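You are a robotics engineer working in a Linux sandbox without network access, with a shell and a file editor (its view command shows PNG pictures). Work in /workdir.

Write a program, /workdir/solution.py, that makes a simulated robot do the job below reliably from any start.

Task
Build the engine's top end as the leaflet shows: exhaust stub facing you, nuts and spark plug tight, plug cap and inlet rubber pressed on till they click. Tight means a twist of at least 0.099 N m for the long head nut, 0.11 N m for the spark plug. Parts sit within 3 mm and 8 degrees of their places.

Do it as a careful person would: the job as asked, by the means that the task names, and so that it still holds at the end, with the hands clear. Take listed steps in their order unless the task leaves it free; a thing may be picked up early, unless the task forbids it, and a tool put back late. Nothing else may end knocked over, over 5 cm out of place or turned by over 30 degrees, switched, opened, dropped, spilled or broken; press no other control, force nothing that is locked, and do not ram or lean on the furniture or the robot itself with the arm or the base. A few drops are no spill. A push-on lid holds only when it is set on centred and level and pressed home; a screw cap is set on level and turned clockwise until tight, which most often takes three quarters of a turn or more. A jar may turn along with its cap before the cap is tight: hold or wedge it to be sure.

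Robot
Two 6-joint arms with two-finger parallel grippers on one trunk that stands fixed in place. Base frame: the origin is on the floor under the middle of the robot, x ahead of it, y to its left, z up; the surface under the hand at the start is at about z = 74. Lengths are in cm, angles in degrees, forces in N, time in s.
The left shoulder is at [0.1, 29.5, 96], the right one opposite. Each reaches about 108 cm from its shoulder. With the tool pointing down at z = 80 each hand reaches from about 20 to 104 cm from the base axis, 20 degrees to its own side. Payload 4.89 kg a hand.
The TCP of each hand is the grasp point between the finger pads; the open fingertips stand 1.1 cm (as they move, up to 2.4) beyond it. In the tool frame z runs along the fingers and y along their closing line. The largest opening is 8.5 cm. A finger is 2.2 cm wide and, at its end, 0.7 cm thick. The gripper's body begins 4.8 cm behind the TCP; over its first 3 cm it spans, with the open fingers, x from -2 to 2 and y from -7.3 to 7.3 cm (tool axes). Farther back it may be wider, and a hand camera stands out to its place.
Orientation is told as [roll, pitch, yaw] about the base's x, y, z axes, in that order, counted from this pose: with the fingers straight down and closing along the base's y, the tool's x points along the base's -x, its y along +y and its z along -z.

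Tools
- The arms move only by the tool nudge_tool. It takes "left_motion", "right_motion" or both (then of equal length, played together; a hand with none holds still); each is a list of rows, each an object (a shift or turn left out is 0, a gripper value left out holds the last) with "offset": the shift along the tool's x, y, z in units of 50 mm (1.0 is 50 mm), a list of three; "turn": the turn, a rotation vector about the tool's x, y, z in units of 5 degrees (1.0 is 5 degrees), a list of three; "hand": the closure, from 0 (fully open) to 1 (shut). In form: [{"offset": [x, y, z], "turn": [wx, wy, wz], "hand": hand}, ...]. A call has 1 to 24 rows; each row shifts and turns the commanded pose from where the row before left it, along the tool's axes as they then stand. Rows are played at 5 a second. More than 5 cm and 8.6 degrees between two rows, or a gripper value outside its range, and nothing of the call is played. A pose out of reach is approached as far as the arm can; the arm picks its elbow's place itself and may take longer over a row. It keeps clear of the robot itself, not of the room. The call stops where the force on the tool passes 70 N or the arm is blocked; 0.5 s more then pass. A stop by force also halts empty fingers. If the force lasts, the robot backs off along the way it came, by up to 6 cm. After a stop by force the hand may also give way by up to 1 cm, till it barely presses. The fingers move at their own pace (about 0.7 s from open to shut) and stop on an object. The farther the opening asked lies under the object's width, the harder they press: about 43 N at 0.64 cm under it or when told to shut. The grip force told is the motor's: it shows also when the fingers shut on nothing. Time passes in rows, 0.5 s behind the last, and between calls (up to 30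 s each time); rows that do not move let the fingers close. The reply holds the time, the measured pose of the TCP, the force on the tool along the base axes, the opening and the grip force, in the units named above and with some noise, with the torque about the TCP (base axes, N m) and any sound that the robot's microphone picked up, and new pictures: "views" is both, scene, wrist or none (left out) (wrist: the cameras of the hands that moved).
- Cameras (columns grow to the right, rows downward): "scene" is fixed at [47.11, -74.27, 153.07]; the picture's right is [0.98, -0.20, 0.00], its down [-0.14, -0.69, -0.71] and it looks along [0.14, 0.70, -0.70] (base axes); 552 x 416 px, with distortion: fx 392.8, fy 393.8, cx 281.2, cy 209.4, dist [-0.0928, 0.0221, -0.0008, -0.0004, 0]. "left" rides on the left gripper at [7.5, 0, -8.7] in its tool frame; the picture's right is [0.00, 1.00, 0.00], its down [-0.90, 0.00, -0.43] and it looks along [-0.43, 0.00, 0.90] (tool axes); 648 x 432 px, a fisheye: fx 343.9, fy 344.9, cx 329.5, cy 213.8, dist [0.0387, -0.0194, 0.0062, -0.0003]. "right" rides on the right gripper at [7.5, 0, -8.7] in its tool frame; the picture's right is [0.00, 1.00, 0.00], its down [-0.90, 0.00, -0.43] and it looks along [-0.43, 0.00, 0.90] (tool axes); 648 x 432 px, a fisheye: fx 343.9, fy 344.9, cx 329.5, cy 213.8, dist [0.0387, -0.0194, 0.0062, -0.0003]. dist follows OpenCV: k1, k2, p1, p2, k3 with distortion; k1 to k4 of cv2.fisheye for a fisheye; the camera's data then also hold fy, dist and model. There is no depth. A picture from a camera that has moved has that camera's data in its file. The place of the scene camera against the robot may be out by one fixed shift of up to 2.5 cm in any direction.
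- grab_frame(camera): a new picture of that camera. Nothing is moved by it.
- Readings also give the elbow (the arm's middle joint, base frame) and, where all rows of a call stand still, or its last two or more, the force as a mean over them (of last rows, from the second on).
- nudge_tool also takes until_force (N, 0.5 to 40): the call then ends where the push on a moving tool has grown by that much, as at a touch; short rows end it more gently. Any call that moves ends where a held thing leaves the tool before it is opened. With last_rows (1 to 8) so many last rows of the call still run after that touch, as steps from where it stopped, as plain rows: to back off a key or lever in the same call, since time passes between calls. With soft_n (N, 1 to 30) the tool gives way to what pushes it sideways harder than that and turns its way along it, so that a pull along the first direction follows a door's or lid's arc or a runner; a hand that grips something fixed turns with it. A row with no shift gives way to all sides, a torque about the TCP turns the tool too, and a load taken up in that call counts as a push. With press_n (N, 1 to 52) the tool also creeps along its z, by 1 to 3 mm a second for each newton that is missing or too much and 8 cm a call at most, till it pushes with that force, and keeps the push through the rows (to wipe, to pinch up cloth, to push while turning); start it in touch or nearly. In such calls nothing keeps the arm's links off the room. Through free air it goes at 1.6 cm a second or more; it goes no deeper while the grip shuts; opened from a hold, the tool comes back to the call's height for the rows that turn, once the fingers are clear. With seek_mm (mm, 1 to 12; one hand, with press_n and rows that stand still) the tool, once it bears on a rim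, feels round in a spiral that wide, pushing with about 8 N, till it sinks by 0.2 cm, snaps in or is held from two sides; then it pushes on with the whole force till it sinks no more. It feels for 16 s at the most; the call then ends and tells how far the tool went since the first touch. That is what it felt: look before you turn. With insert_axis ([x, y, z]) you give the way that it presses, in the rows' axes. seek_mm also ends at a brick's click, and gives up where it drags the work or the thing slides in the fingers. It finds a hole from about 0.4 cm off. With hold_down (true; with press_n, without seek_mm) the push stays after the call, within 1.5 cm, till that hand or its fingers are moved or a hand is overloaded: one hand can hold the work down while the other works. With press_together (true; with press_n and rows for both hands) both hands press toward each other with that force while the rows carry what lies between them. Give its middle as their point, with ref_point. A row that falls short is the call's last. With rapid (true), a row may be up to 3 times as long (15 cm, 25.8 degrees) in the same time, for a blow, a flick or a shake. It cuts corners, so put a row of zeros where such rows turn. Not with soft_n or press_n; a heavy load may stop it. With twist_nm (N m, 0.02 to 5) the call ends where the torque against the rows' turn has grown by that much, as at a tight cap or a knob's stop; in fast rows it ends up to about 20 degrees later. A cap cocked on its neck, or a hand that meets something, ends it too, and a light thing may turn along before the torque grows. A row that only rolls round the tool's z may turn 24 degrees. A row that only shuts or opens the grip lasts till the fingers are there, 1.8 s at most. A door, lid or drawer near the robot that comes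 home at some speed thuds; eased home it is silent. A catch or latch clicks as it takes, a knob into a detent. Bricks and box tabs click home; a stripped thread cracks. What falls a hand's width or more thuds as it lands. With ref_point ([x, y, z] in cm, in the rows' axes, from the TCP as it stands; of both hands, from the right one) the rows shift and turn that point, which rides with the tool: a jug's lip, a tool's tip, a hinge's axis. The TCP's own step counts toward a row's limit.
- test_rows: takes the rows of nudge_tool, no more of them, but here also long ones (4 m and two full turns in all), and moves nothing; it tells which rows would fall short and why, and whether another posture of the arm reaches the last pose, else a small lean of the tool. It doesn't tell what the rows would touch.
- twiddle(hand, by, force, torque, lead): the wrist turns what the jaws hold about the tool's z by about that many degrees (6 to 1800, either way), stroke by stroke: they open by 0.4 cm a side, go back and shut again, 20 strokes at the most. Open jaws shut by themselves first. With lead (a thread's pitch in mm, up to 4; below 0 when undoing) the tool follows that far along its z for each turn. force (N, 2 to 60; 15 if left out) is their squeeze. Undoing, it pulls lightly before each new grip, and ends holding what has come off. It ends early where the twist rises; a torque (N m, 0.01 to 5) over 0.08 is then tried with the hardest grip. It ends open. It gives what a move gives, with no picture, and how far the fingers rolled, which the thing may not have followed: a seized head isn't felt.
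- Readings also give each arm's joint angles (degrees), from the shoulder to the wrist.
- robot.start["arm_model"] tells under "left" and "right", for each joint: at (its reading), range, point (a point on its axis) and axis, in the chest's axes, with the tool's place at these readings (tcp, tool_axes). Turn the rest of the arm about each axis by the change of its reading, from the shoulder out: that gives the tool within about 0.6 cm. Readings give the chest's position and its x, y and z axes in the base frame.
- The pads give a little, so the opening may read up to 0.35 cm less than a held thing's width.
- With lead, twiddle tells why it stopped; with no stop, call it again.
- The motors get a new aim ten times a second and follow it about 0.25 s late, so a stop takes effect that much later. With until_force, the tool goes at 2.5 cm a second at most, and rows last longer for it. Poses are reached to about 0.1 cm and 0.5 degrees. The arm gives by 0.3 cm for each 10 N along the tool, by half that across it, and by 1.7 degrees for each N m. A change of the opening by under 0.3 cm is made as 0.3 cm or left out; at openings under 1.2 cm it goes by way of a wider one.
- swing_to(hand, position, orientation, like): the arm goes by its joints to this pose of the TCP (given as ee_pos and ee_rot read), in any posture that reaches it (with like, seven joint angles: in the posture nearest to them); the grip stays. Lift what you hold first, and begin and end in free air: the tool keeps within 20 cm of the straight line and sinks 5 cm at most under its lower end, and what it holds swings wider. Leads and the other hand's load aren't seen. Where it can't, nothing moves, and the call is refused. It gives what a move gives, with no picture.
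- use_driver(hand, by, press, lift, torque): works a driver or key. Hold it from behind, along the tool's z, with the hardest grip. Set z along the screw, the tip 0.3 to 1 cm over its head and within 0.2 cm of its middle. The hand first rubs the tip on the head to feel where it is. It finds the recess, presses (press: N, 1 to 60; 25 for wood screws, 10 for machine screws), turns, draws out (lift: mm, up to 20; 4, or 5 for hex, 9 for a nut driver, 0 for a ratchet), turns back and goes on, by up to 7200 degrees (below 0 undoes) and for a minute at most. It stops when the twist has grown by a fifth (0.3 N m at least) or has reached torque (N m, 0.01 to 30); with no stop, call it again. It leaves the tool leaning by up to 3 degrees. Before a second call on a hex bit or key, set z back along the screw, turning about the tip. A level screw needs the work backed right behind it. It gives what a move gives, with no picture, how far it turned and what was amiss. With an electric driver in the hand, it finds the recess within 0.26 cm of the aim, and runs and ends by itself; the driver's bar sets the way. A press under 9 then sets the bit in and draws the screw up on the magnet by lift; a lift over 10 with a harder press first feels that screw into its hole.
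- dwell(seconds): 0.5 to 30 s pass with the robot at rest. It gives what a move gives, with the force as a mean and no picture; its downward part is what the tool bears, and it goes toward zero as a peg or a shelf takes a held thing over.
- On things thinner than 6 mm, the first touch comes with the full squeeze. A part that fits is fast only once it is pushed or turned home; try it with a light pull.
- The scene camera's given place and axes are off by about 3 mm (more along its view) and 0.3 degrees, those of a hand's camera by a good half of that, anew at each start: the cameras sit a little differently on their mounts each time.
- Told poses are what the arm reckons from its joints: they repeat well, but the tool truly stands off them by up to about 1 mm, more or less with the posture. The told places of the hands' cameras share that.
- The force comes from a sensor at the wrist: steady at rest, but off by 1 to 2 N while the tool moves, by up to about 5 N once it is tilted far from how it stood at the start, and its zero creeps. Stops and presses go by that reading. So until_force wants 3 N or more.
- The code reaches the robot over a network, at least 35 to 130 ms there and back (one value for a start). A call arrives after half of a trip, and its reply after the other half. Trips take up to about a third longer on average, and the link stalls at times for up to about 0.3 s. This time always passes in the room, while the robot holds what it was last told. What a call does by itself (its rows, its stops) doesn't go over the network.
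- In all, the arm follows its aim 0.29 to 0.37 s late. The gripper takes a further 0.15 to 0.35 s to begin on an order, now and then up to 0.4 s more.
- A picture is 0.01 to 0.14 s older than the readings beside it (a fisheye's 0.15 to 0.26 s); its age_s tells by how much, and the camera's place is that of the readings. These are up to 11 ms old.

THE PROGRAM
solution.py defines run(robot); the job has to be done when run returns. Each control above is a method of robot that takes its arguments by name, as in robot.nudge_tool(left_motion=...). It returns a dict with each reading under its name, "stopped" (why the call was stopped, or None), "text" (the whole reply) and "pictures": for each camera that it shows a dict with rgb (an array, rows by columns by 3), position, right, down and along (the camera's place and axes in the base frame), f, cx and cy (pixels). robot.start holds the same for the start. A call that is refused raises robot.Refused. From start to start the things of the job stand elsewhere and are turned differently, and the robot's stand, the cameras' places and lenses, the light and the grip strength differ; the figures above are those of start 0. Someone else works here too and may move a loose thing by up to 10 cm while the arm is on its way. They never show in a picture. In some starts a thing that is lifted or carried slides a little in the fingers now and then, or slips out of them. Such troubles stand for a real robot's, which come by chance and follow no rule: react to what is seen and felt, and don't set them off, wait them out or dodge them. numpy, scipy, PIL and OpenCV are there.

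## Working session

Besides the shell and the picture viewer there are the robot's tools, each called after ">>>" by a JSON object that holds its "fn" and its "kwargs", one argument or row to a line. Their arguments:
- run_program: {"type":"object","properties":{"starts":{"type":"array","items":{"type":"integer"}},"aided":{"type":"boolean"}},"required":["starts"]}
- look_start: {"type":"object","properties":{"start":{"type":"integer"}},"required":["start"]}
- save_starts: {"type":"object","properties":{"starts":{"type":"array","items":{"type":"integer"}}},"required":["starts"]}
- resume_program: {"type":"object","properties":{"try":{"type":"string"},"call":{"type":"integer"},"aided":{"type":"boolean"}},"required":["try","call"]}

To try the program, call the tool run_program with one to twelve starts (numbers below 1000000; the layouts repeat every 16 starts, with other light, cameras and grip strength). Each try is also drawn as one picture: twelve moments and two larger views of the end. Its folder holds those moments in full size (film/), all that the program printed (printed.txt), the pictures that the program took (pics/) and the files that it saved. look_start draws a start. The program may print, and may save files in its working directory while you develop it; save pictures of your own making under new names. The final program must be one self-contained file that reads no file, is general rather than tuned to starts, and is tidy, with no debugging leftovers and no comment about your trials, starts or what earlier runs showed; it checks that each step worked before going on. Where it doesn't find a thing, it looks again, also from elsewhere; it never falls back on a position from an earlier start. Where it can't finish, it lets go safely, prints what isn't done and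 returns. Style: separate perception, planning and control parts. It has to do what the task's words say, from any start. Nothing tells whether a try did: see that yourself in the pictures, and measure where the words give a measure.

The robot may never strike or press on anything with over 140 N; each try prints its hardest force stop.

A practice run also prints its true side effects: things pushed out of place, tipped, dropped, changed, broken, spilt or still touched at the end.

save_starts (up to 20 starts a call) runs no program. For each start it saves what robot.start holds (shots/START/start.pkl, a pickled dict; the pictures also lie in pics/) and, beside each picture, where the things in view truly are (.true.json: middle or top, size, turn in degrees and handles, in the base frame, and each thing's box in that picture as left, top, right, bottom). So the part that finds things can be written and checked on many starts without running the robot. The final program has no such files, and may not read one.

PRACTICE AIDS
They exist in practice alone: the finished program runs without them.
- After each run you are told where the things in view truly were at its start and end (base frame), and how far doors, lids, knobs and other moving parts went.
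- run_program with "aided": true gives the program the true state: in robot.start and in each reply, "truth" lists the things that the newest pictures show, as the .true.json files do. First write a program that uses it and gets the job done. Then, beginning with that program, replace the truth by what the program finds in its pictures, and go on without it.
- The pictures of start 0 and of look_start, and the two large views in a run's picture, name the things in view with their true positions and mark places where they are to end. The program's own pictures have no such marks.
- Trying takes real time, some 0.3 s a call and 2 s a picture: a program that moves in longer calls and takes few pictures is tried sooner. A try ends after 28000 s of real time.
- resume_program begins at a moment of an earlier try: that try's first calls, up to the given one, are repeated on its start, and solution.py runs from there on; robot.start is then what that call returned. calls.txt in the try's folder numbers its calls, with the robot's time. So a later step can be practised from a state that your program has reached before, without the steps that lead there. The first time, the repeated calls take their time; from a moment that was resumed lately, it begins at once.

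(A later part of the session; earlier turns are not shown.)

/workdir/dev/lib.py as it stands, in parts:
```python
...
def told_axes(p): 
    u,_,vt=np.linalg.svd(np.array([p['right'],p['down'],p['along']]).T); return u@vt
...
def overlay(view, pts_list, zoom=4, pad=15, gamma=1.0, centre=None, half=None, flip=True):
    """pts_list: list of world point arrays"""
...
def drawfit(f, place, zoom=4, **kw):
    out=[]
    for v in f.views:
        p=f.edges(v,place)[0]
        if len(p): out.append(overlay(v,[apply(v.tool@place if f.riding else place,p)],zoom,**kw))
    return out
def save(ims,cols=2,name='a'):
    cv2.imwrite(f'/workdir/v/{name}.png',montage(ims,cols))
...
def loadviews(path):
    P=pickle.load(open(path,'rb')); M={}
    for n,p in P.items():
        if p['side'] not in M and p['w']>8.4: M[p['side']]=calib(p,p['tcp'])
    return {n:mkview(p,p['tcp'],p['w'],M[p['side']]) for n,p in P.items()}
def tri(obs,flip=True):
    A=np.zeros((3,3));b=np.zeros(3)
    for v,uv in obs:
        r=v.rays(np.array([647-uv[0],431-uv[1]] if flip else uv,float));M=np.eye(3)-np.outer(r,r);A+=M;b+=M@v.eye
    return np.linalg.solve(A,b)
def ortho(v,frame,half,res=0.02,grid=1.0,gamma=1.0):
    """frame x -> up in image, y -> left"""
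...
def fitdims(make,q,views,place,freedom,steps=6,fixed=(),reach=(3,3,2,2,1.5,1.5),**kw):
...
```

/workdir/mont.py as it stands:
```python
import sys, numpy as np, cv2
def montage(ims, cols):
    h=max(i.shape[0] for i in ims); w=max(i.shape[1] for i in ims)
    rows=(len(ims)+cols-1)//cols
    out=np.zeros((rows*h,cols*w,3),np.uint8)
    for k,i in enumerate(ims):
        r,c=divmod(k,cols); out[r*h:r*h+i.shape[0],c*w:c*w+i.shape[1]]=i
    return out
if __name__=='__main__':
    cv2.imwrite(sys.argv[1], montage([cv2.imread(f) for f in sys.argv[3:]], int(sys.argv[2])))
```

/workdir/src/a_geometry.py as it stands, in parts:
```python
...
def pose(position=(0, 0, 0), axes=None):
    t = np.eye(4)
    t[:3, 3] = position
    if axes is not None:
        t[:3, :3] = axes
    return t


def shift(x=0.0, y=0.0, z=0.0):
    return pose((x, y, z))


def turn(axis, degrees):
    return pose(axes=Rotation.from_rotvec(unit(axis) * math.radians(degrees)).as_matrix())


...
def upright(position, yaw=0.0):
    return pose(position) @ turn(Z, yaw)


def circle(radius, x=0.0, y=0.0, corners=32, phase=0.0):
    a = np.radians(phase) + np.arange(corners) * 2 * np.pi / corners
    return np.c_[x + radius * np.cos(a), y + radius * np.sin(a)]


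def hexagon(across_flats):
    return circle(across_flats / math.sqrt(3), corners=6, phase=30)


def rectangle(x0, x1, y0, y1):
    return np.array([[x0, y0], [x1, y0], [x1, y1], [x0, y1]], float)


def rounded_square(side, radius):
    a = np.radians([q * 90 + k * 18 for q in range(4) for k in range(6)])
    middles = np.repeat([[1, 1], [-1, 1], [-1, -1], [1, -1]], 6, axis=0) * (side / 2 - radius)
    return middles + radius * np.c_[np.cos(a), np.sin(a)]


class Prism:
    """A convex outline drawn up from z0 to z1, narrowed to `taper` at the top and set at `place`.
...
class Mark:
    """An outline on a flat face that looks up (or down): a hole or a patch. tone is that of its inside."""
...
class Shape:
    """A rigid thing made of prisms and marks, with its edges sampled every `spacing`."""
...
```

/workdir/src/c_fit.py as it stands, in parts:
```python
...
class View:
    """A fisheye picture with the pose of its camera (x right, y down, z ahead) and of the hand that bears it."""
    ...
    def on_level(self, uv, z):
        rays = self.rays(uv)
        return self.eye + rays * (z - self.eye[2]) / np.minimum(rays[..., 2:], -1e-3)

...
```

View /workdir/v/a.png

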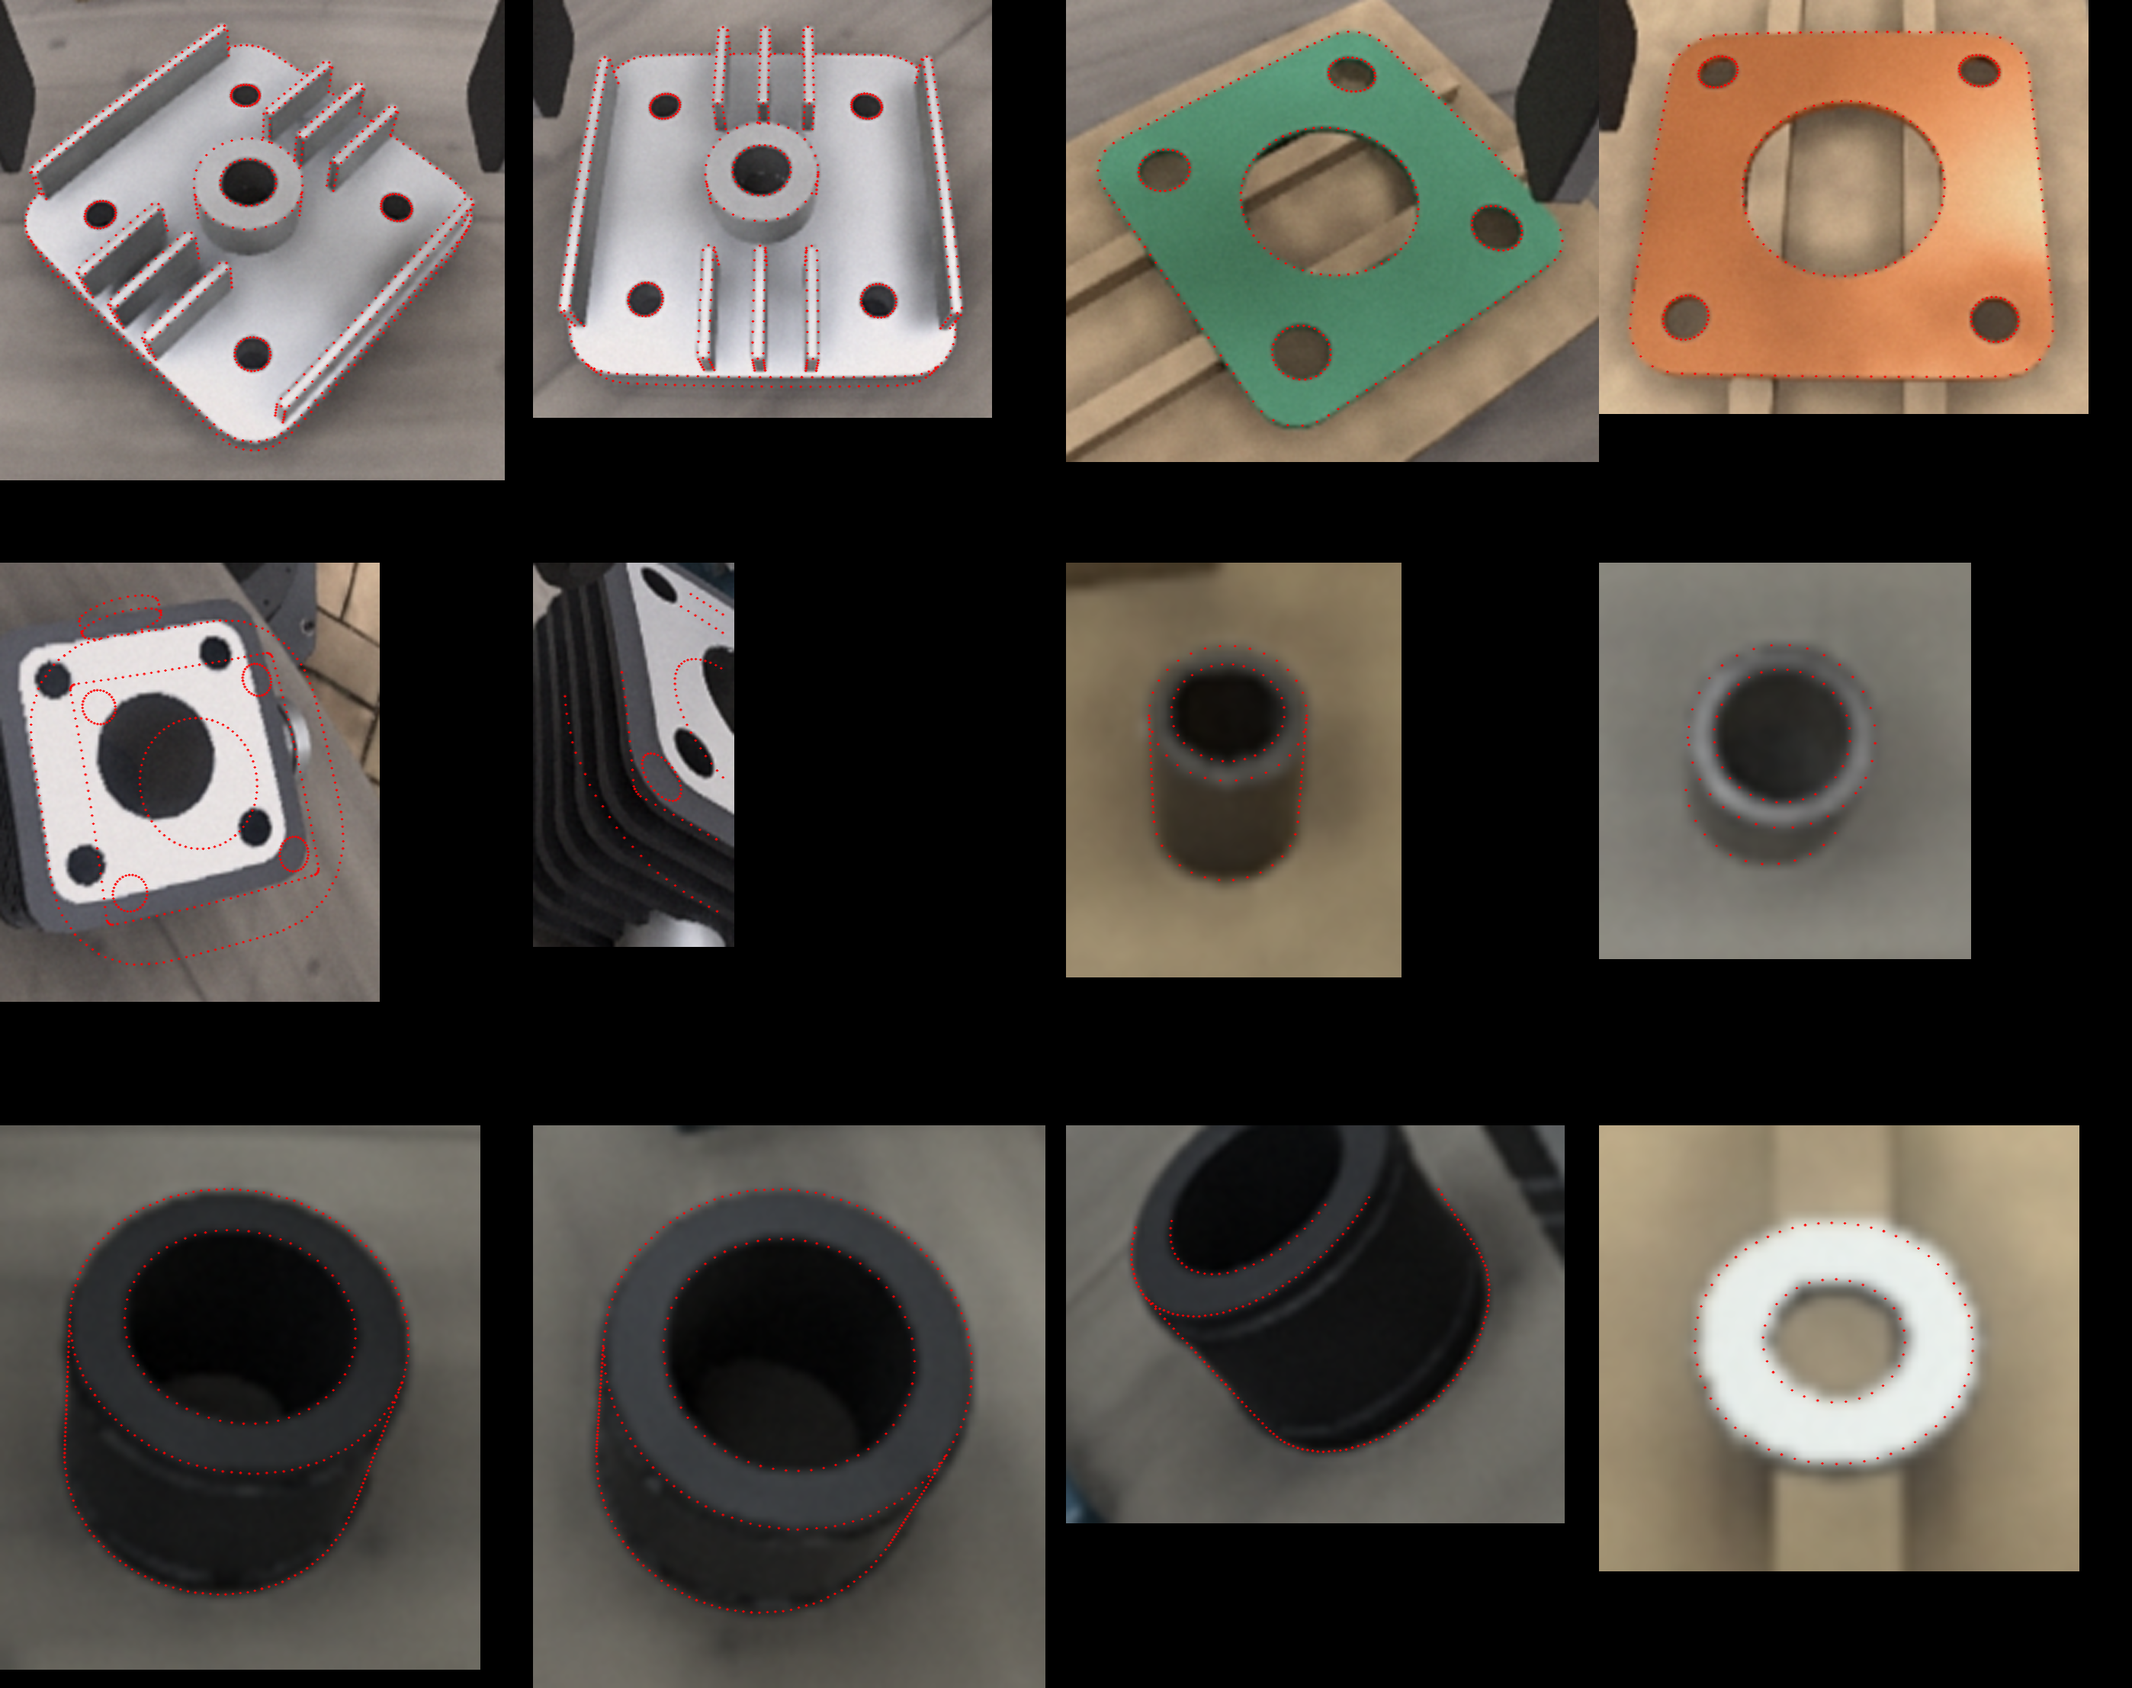

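```bash
cd /workdir; cat > dev/m_parts2.py <<'E'
exec(open('dev/lib.py').read())
V=loadviews('runs/004_start0/pics.pkl')
ims=[]
Q=[(a*2.9,b*2.9) for a in (-1,1) for b in (-1,1)]
def vs(*n): return [V[k] for k in n]
def barrel(side,rad,top,bore,hole,fs,fr,fz,sr,sl,sz,s2,sw):
    st=shift(z=sz)@turn(Y,-90)
    return Shape([Prism(rounded_square(side,rad),fz,top,edges='t',tone=1),Prism(rounded_square(fs,fr),0.2,fz,edges='t'),Mark(circle(bore),top)]+[Mark(circle(hole,*c),top) for c in Q]+[Prism(circle(sr),sl-sw,sl,place=st),Prism(circle(s2),4.8,sl-sw,place=st,edges='s')])
q,p,f=fitdims(barrel,dict(side=8.0,rad=1,top=6.8,bore=2.0,hole=.65,fs=9.6,fr=1.4,fz=6.4,sr=1.6,sl=7.3,sz=3,s2=1.4,sw=.5),vs('bar1','bar2','eng2','eng4','head0','head1','head3'),upright((55.55,16.41,74),-23),[1,1,0,0,0,5],reach=(6,4,3,2,1.5,1.5)); d=drawfit(f,p,3); ims+=[d[1],d[4],d[5]]
def lying(c,yaw): return upright(c,yaw)@turn(Y,90)
def cap(r,l,h,t,ri): return Shape([Prism(circle(r),0,h,edges='bs',tone=1),Prism(circle(r),h,l,taper=t/r,edges='ts',tone=1),Mark(circle(ri),0,facing=-1)],0.1)
q,p,f=fitdims(cap,dict(r=1.05,l=4.8,h=4.1,t=.55,ri=.6),vs('cap0','cap1','cap2','cap3','wash1','wash2'),lying((59.4,-40.5,75.95),-47-10)@shift(z=-2.4),[1,1,.3,10,10,15],reach=(12,8,4,3,1.5,1.5),tint=(1,-.5,-.5)); ims+=drawfit(f,p,5)[1:3]
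def nut(af,l,ri): return Shape([Prism(hexagon(af),0,l,tone=1),Mark(circle(ri),0,0,facing=-1),Mark(circle(ri),l,0)],0.1)
q,p,f=fitdims(nut,dict(af=1.3,l=2.8,ri=.4),vs('nut0','nut1','nut2'),lying((50.8,-21.2,74.65),128)@shift(z=-1.4),[1,1,.3,10,10,15],reach=(8,5,4,3,1.5,1.5),tint=(.5,.5,-1)); ims+=drawfit(f,p,7)[:2]
ims+=[overlay(V[n],[],9,centre=(60.9,2.5,75),half=np.array([60,35]),gamma=0.7) for n in ('plug0',)]
ims+=[overlay(V[n],[],7,centre=(60.9,2.5,75),half=np.array([45,50]),gamma=0.7) for n in ('plug1',)]
save(ims,3)
save([ortho(V['plug0'],upright((60.9,2.5,75.05),-15),3.5,0.008,0.5,0.7),ortho(V['eng0'],upright((60.9,2.5,75.05),-15),3.5,0.008,0.5,0.7),ortho(V['dow2'],upright((68.6,-35.9,74.9),8),18,0.04),ortho(V['wash0'],upright((68.6,-35.9,74.9),8),18,0.04)],2,'b')
E
python3 dev/m_parts2.py
```

```text
side=8.050(0.01) rad=1.047(0.04) top=6.778(0.01) bore=1.993(0.01) hole=0.583(0.00) fs=9.614(0.01) fr=1.270(0.04) fz=6.652(0.01) sr=1.517(0.03) sl=7.297(0.02) sz=2.852(0.03) s2=1.324(0.04) sw=0.586(0.03) | at [55.595 16.36  74.   ] yaw -23.18 z [ 0. -0.  1.] support 0.95
r=1.022(0.00) l=4.800(0.01) h=4.239(0.02) t=0.557(0.02) ri=0.631(0.02) | at [ 58.233 -38.292  75.981] yaw -152.68 z [ 0.46  -0.888 -0.009] support 0.82
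af=1.312(0.01) l=2.805(0.01) ri=0.677(0.02) | at [ 51.67  -22.241  74.613] yaw 9.10 z [-0.662  0.75  -0.005] support 0.90
```

View /workdir/v/a.png

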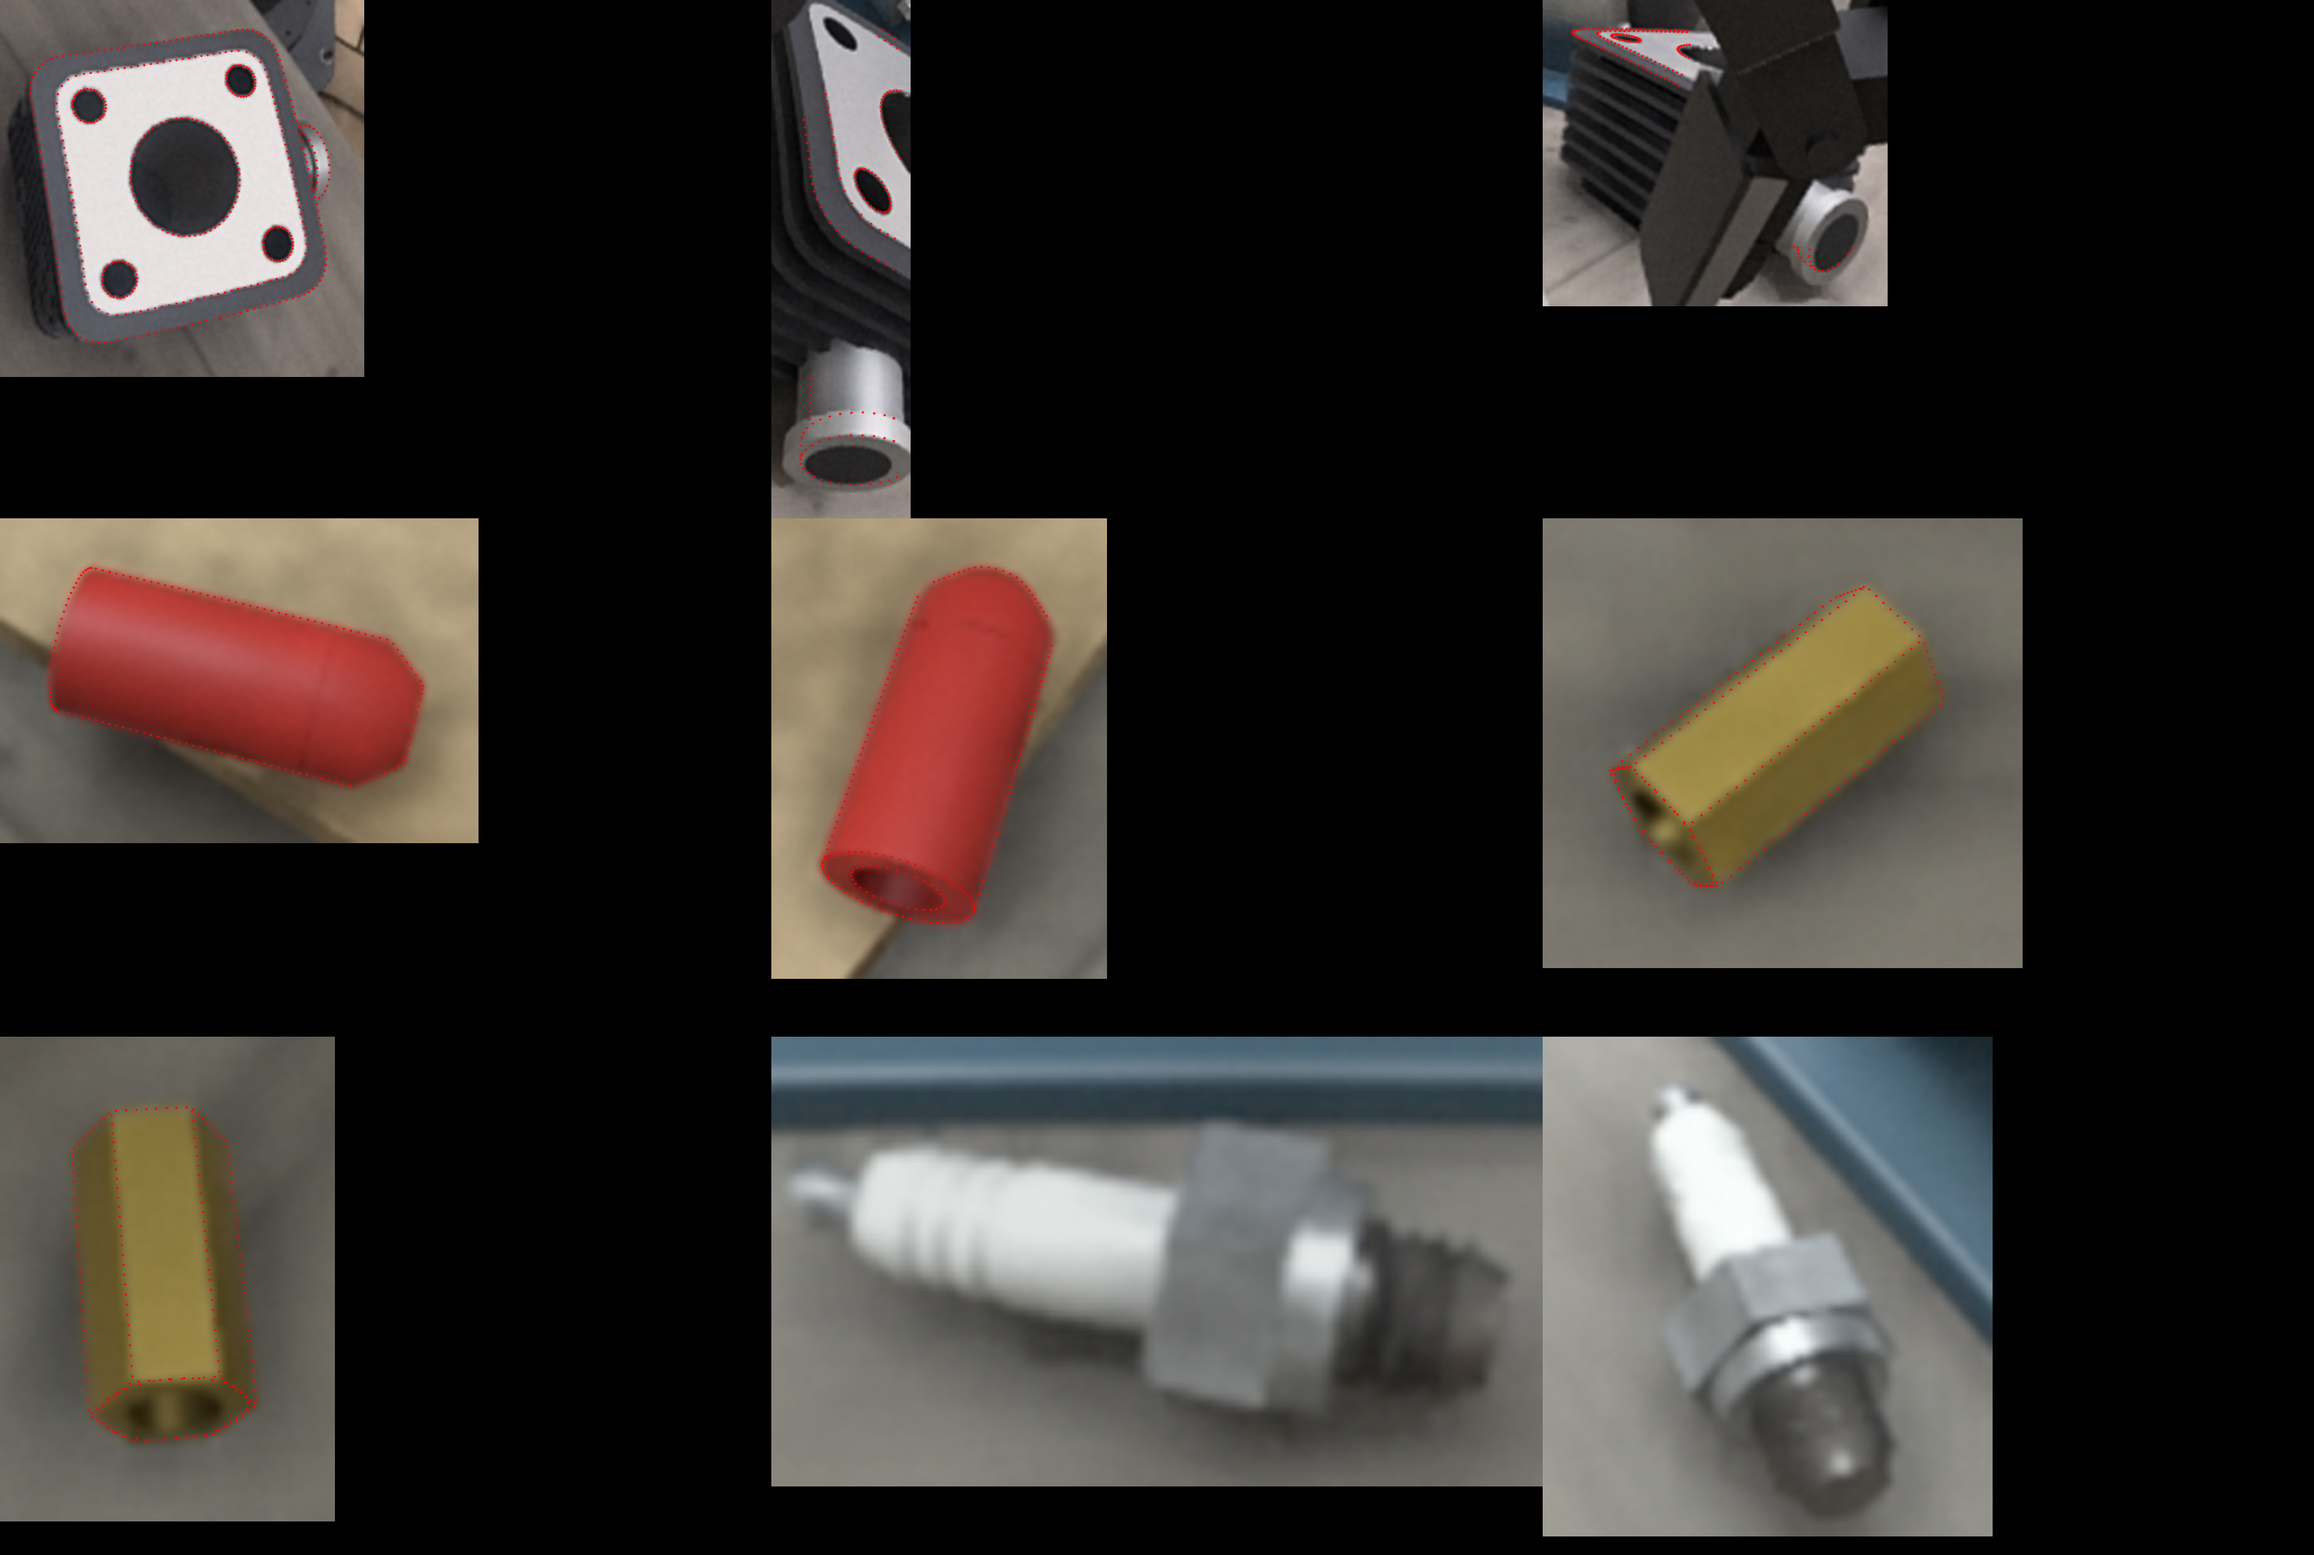

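View /workdir/v/b.png

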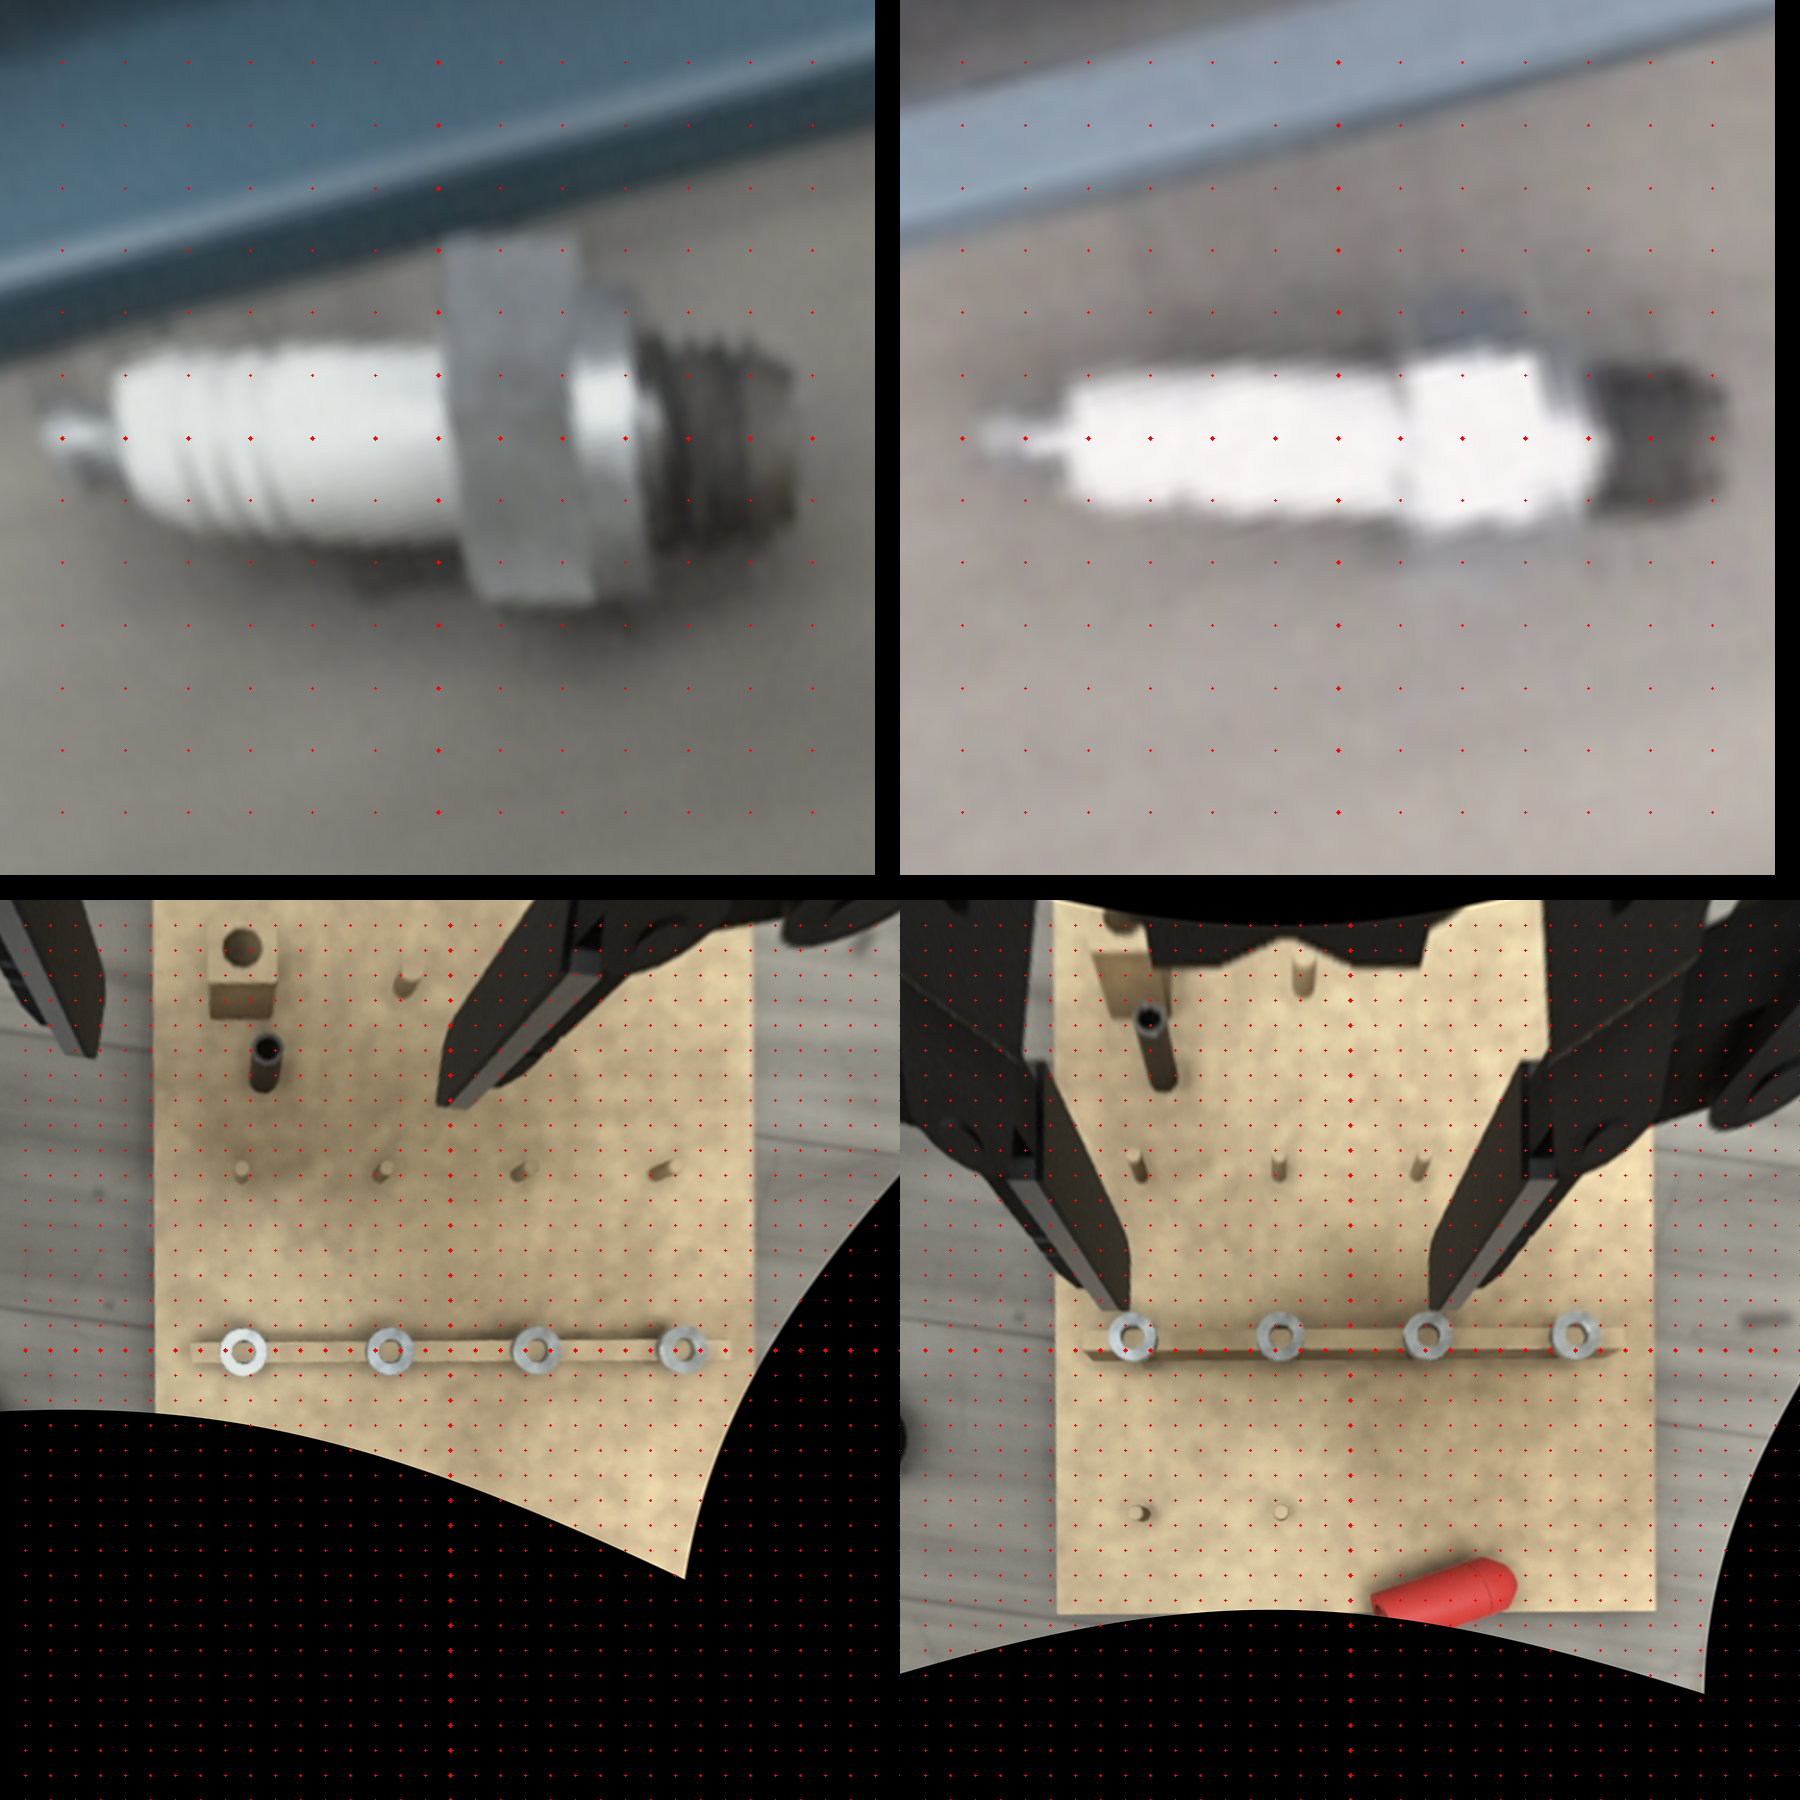

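```bash
cd /workdir; cat > dev/m_parts3.py <<'E'
exec(open('dev/lib.py').read())
V=loadviews('runs/004_start0/pics.pkl')
ims=[]
def vs(*n): return [V[k] for k in n]
def board(x0,x1,w,h,rl,rw,rh,bx,by,bs,bh,hr,px,qx,ph,pr,cx,cy,ch,cr):
    P=[Prism(rectangle(x0,x1,-w,w),0,h,edges='t'),Prism(rectangle(-rw,rw,-rl,rl),h,rh,edges='t'),Prism(rectangle(bx-bs,bx+bs,by-bs,by+bs),h,bh,edges='ts'),Mark(circle(hr,bx,by),bh)]
    P+=[Prism(circle(pr,px,y,12),h,ph,edges='ts') for y in (-8.25,-2.75,2.75,8.25)]+[Prism(circle(pr,qx,y,12),h,ph,edges='ts') for y in (2.75,8.25)]+[Prism(circle(cr,cx,cy,12),h,ch,edges='ts')]
    return Shape(P)
q,p,f=fitdims(board,dict(x0=-10.5,x1=17.5,w=12,h=.9,rl=10.2,rw=.35,rh=1.7,bx=14.5,by=8.25,bs=1.25,bh=2.5,hr=.75,px=7,qx=-6.5,ph=1.7,pr=.28,cx=14.5,cy=1.75,ch=1.7,cr=.4),vs('dow0','dow1','dow2','wash0','wash1','wash2','cap0','cap1','cap3'),upright((68.6,-35.85,74),8),[1,1,0,0,0,5],reach=(8,6,4,2,1.5,1.5)); ims+=drawfit(f,p,1.5)[:1]
def rack(x,y0,y1,h,rx,rw,r0,r1,rh): return Shape([Prism(rectangle(-x,x,y0,y1),0,h,edges='t')]+[Prism(rectangle(s*rx-rw,s*rx+rw,r0,r1),h,rh,edges='t') for s in (-1,1)])
q,p,f=fitdims(rack,dict(x=6,y0=-13.5,y1=13.5,h=.9,rx=1.5,rw=.35,r0=-12.5,r1=12.5,rh=1.7),vs('cop0','cop1','grn0','grn1','grn2','eng0'),upright((74.8,30.04,74),13.75),[0,0,0,0,0,0],reach=(15,10,6,3,1.5,1.5)); ims+=drawfit(f,p,1.5)[2:3]
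def plug(rt,lt,rc,lc,lh,ri,li,rn): return Shape([Prism(circle(.5),0,.3,taper=rt/.5,edges='bs'),Prism(circle(rt),.3,lt,edges='s'),Prism(circle(rc),lt,lc,edges='bs'),Prism(hexagon(2.1),lc,lh),Prism(circle(ri),lh,li,edges='ts',tone=1),Prism(circle(rn),li,5.9,edges='ts')],0.1)
q,p,f=fitdims(plug,dict(rt=.65,lt=1.2,rc=1,lc=1.7,lh=2.7,ri=.6,li=5.3,rn=.2),vs('plug0','plug1','eng0','bar1','bar2','rub0'),upright((60.9,2.5,75.05),75)@turn(Y,90)@shift(z=-2.95),[1,1,.3,10,10,15]); ims+=drawfit(f,p,5)[:1]
save(ims,3)
print(tri([(V['eng2'],(150,417)),(V['eng1'],(132,269))]), V['eng0'].on_level([647-206,431-143],74.2),V['eng0'].on_level([647-437,431-137],74.2))
P=pickle.load(open('runs/003_start0/pics.pkl','rb'))
vv=[View(p,pose(p['position'],told_axes(p)),np.eye(4),8.5) for p in P]
print('top right',tri([(vv[0],(495,123)),(vv[2],(589,143)),(vv[3],(562,140)),(vv[4],(547,111))]),'top left',tri([(vv[0],(132,126)),(vv[1],(177,136)),(vv[2],(27,150))]))
print('bottom',vv[0].on_level([647-161,431-365],74.1),vv[0].on_level([647-477,431-356],74.1))
E
python3 dev/m_parts3.py
```

```text
x0=-10.494(0.01) x1=18.554(0.01) w=12.005(0.01) h=0.854(0.01) rl=9.979(0.03) rw=0.387(0.00) rh=1.677(0.01) bx=14.557(0.01) by=8.496(0.01) bs=1.239(0.01) bh=2.485(0.01) hr=0.709(0.01) px=6.932(0.02) qx=-6.430(0.01) ph=1.607(0.01) pr=0.045(0.01) cx=14.555(0.03) cy=1.984(0.01) ch=1.654(0.03) cr=0.450(0.01) | at [ 68.61  -36.079  74.   ] yaw 8.29 z [-0.  0.  1.] support 0.79
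x=5.980(0.00) y0=-13.485(0.01) y1=13.474(0.01) h=0.867(0.00) rx=1.597(0.00) rw=0.381(0.00) r0=-12.520(0.04) r1=12.471(0.02) rh=1.657(0.01) | at [74.8  30.04 74.  ] yaw 13.75 z [-0.  0.  1.] support 0.70
rt=0.661(0.01) lt=1.183(0.01) rc=0.933(0.01) lc=1.611(0.01) lh=2.490(0.02) ri=0.526(0.01) li=5.024(0.02) rn=0.108(0.01) | at [60.051 -0.252 75.062] yaw 75.67 z [0.264 0.964 0.015] support 0.61
[90.353 22.845 74.468] [90.665 21.083 74.2  ] [ 91.974 -11.819  74.2  ]
top right [106.155 -18.213 100.849] top left [105.133  23.166 100.861]
bottom [90.521 22.962 74.1  ] [ 91.784 -19.577  74.1  ]
```

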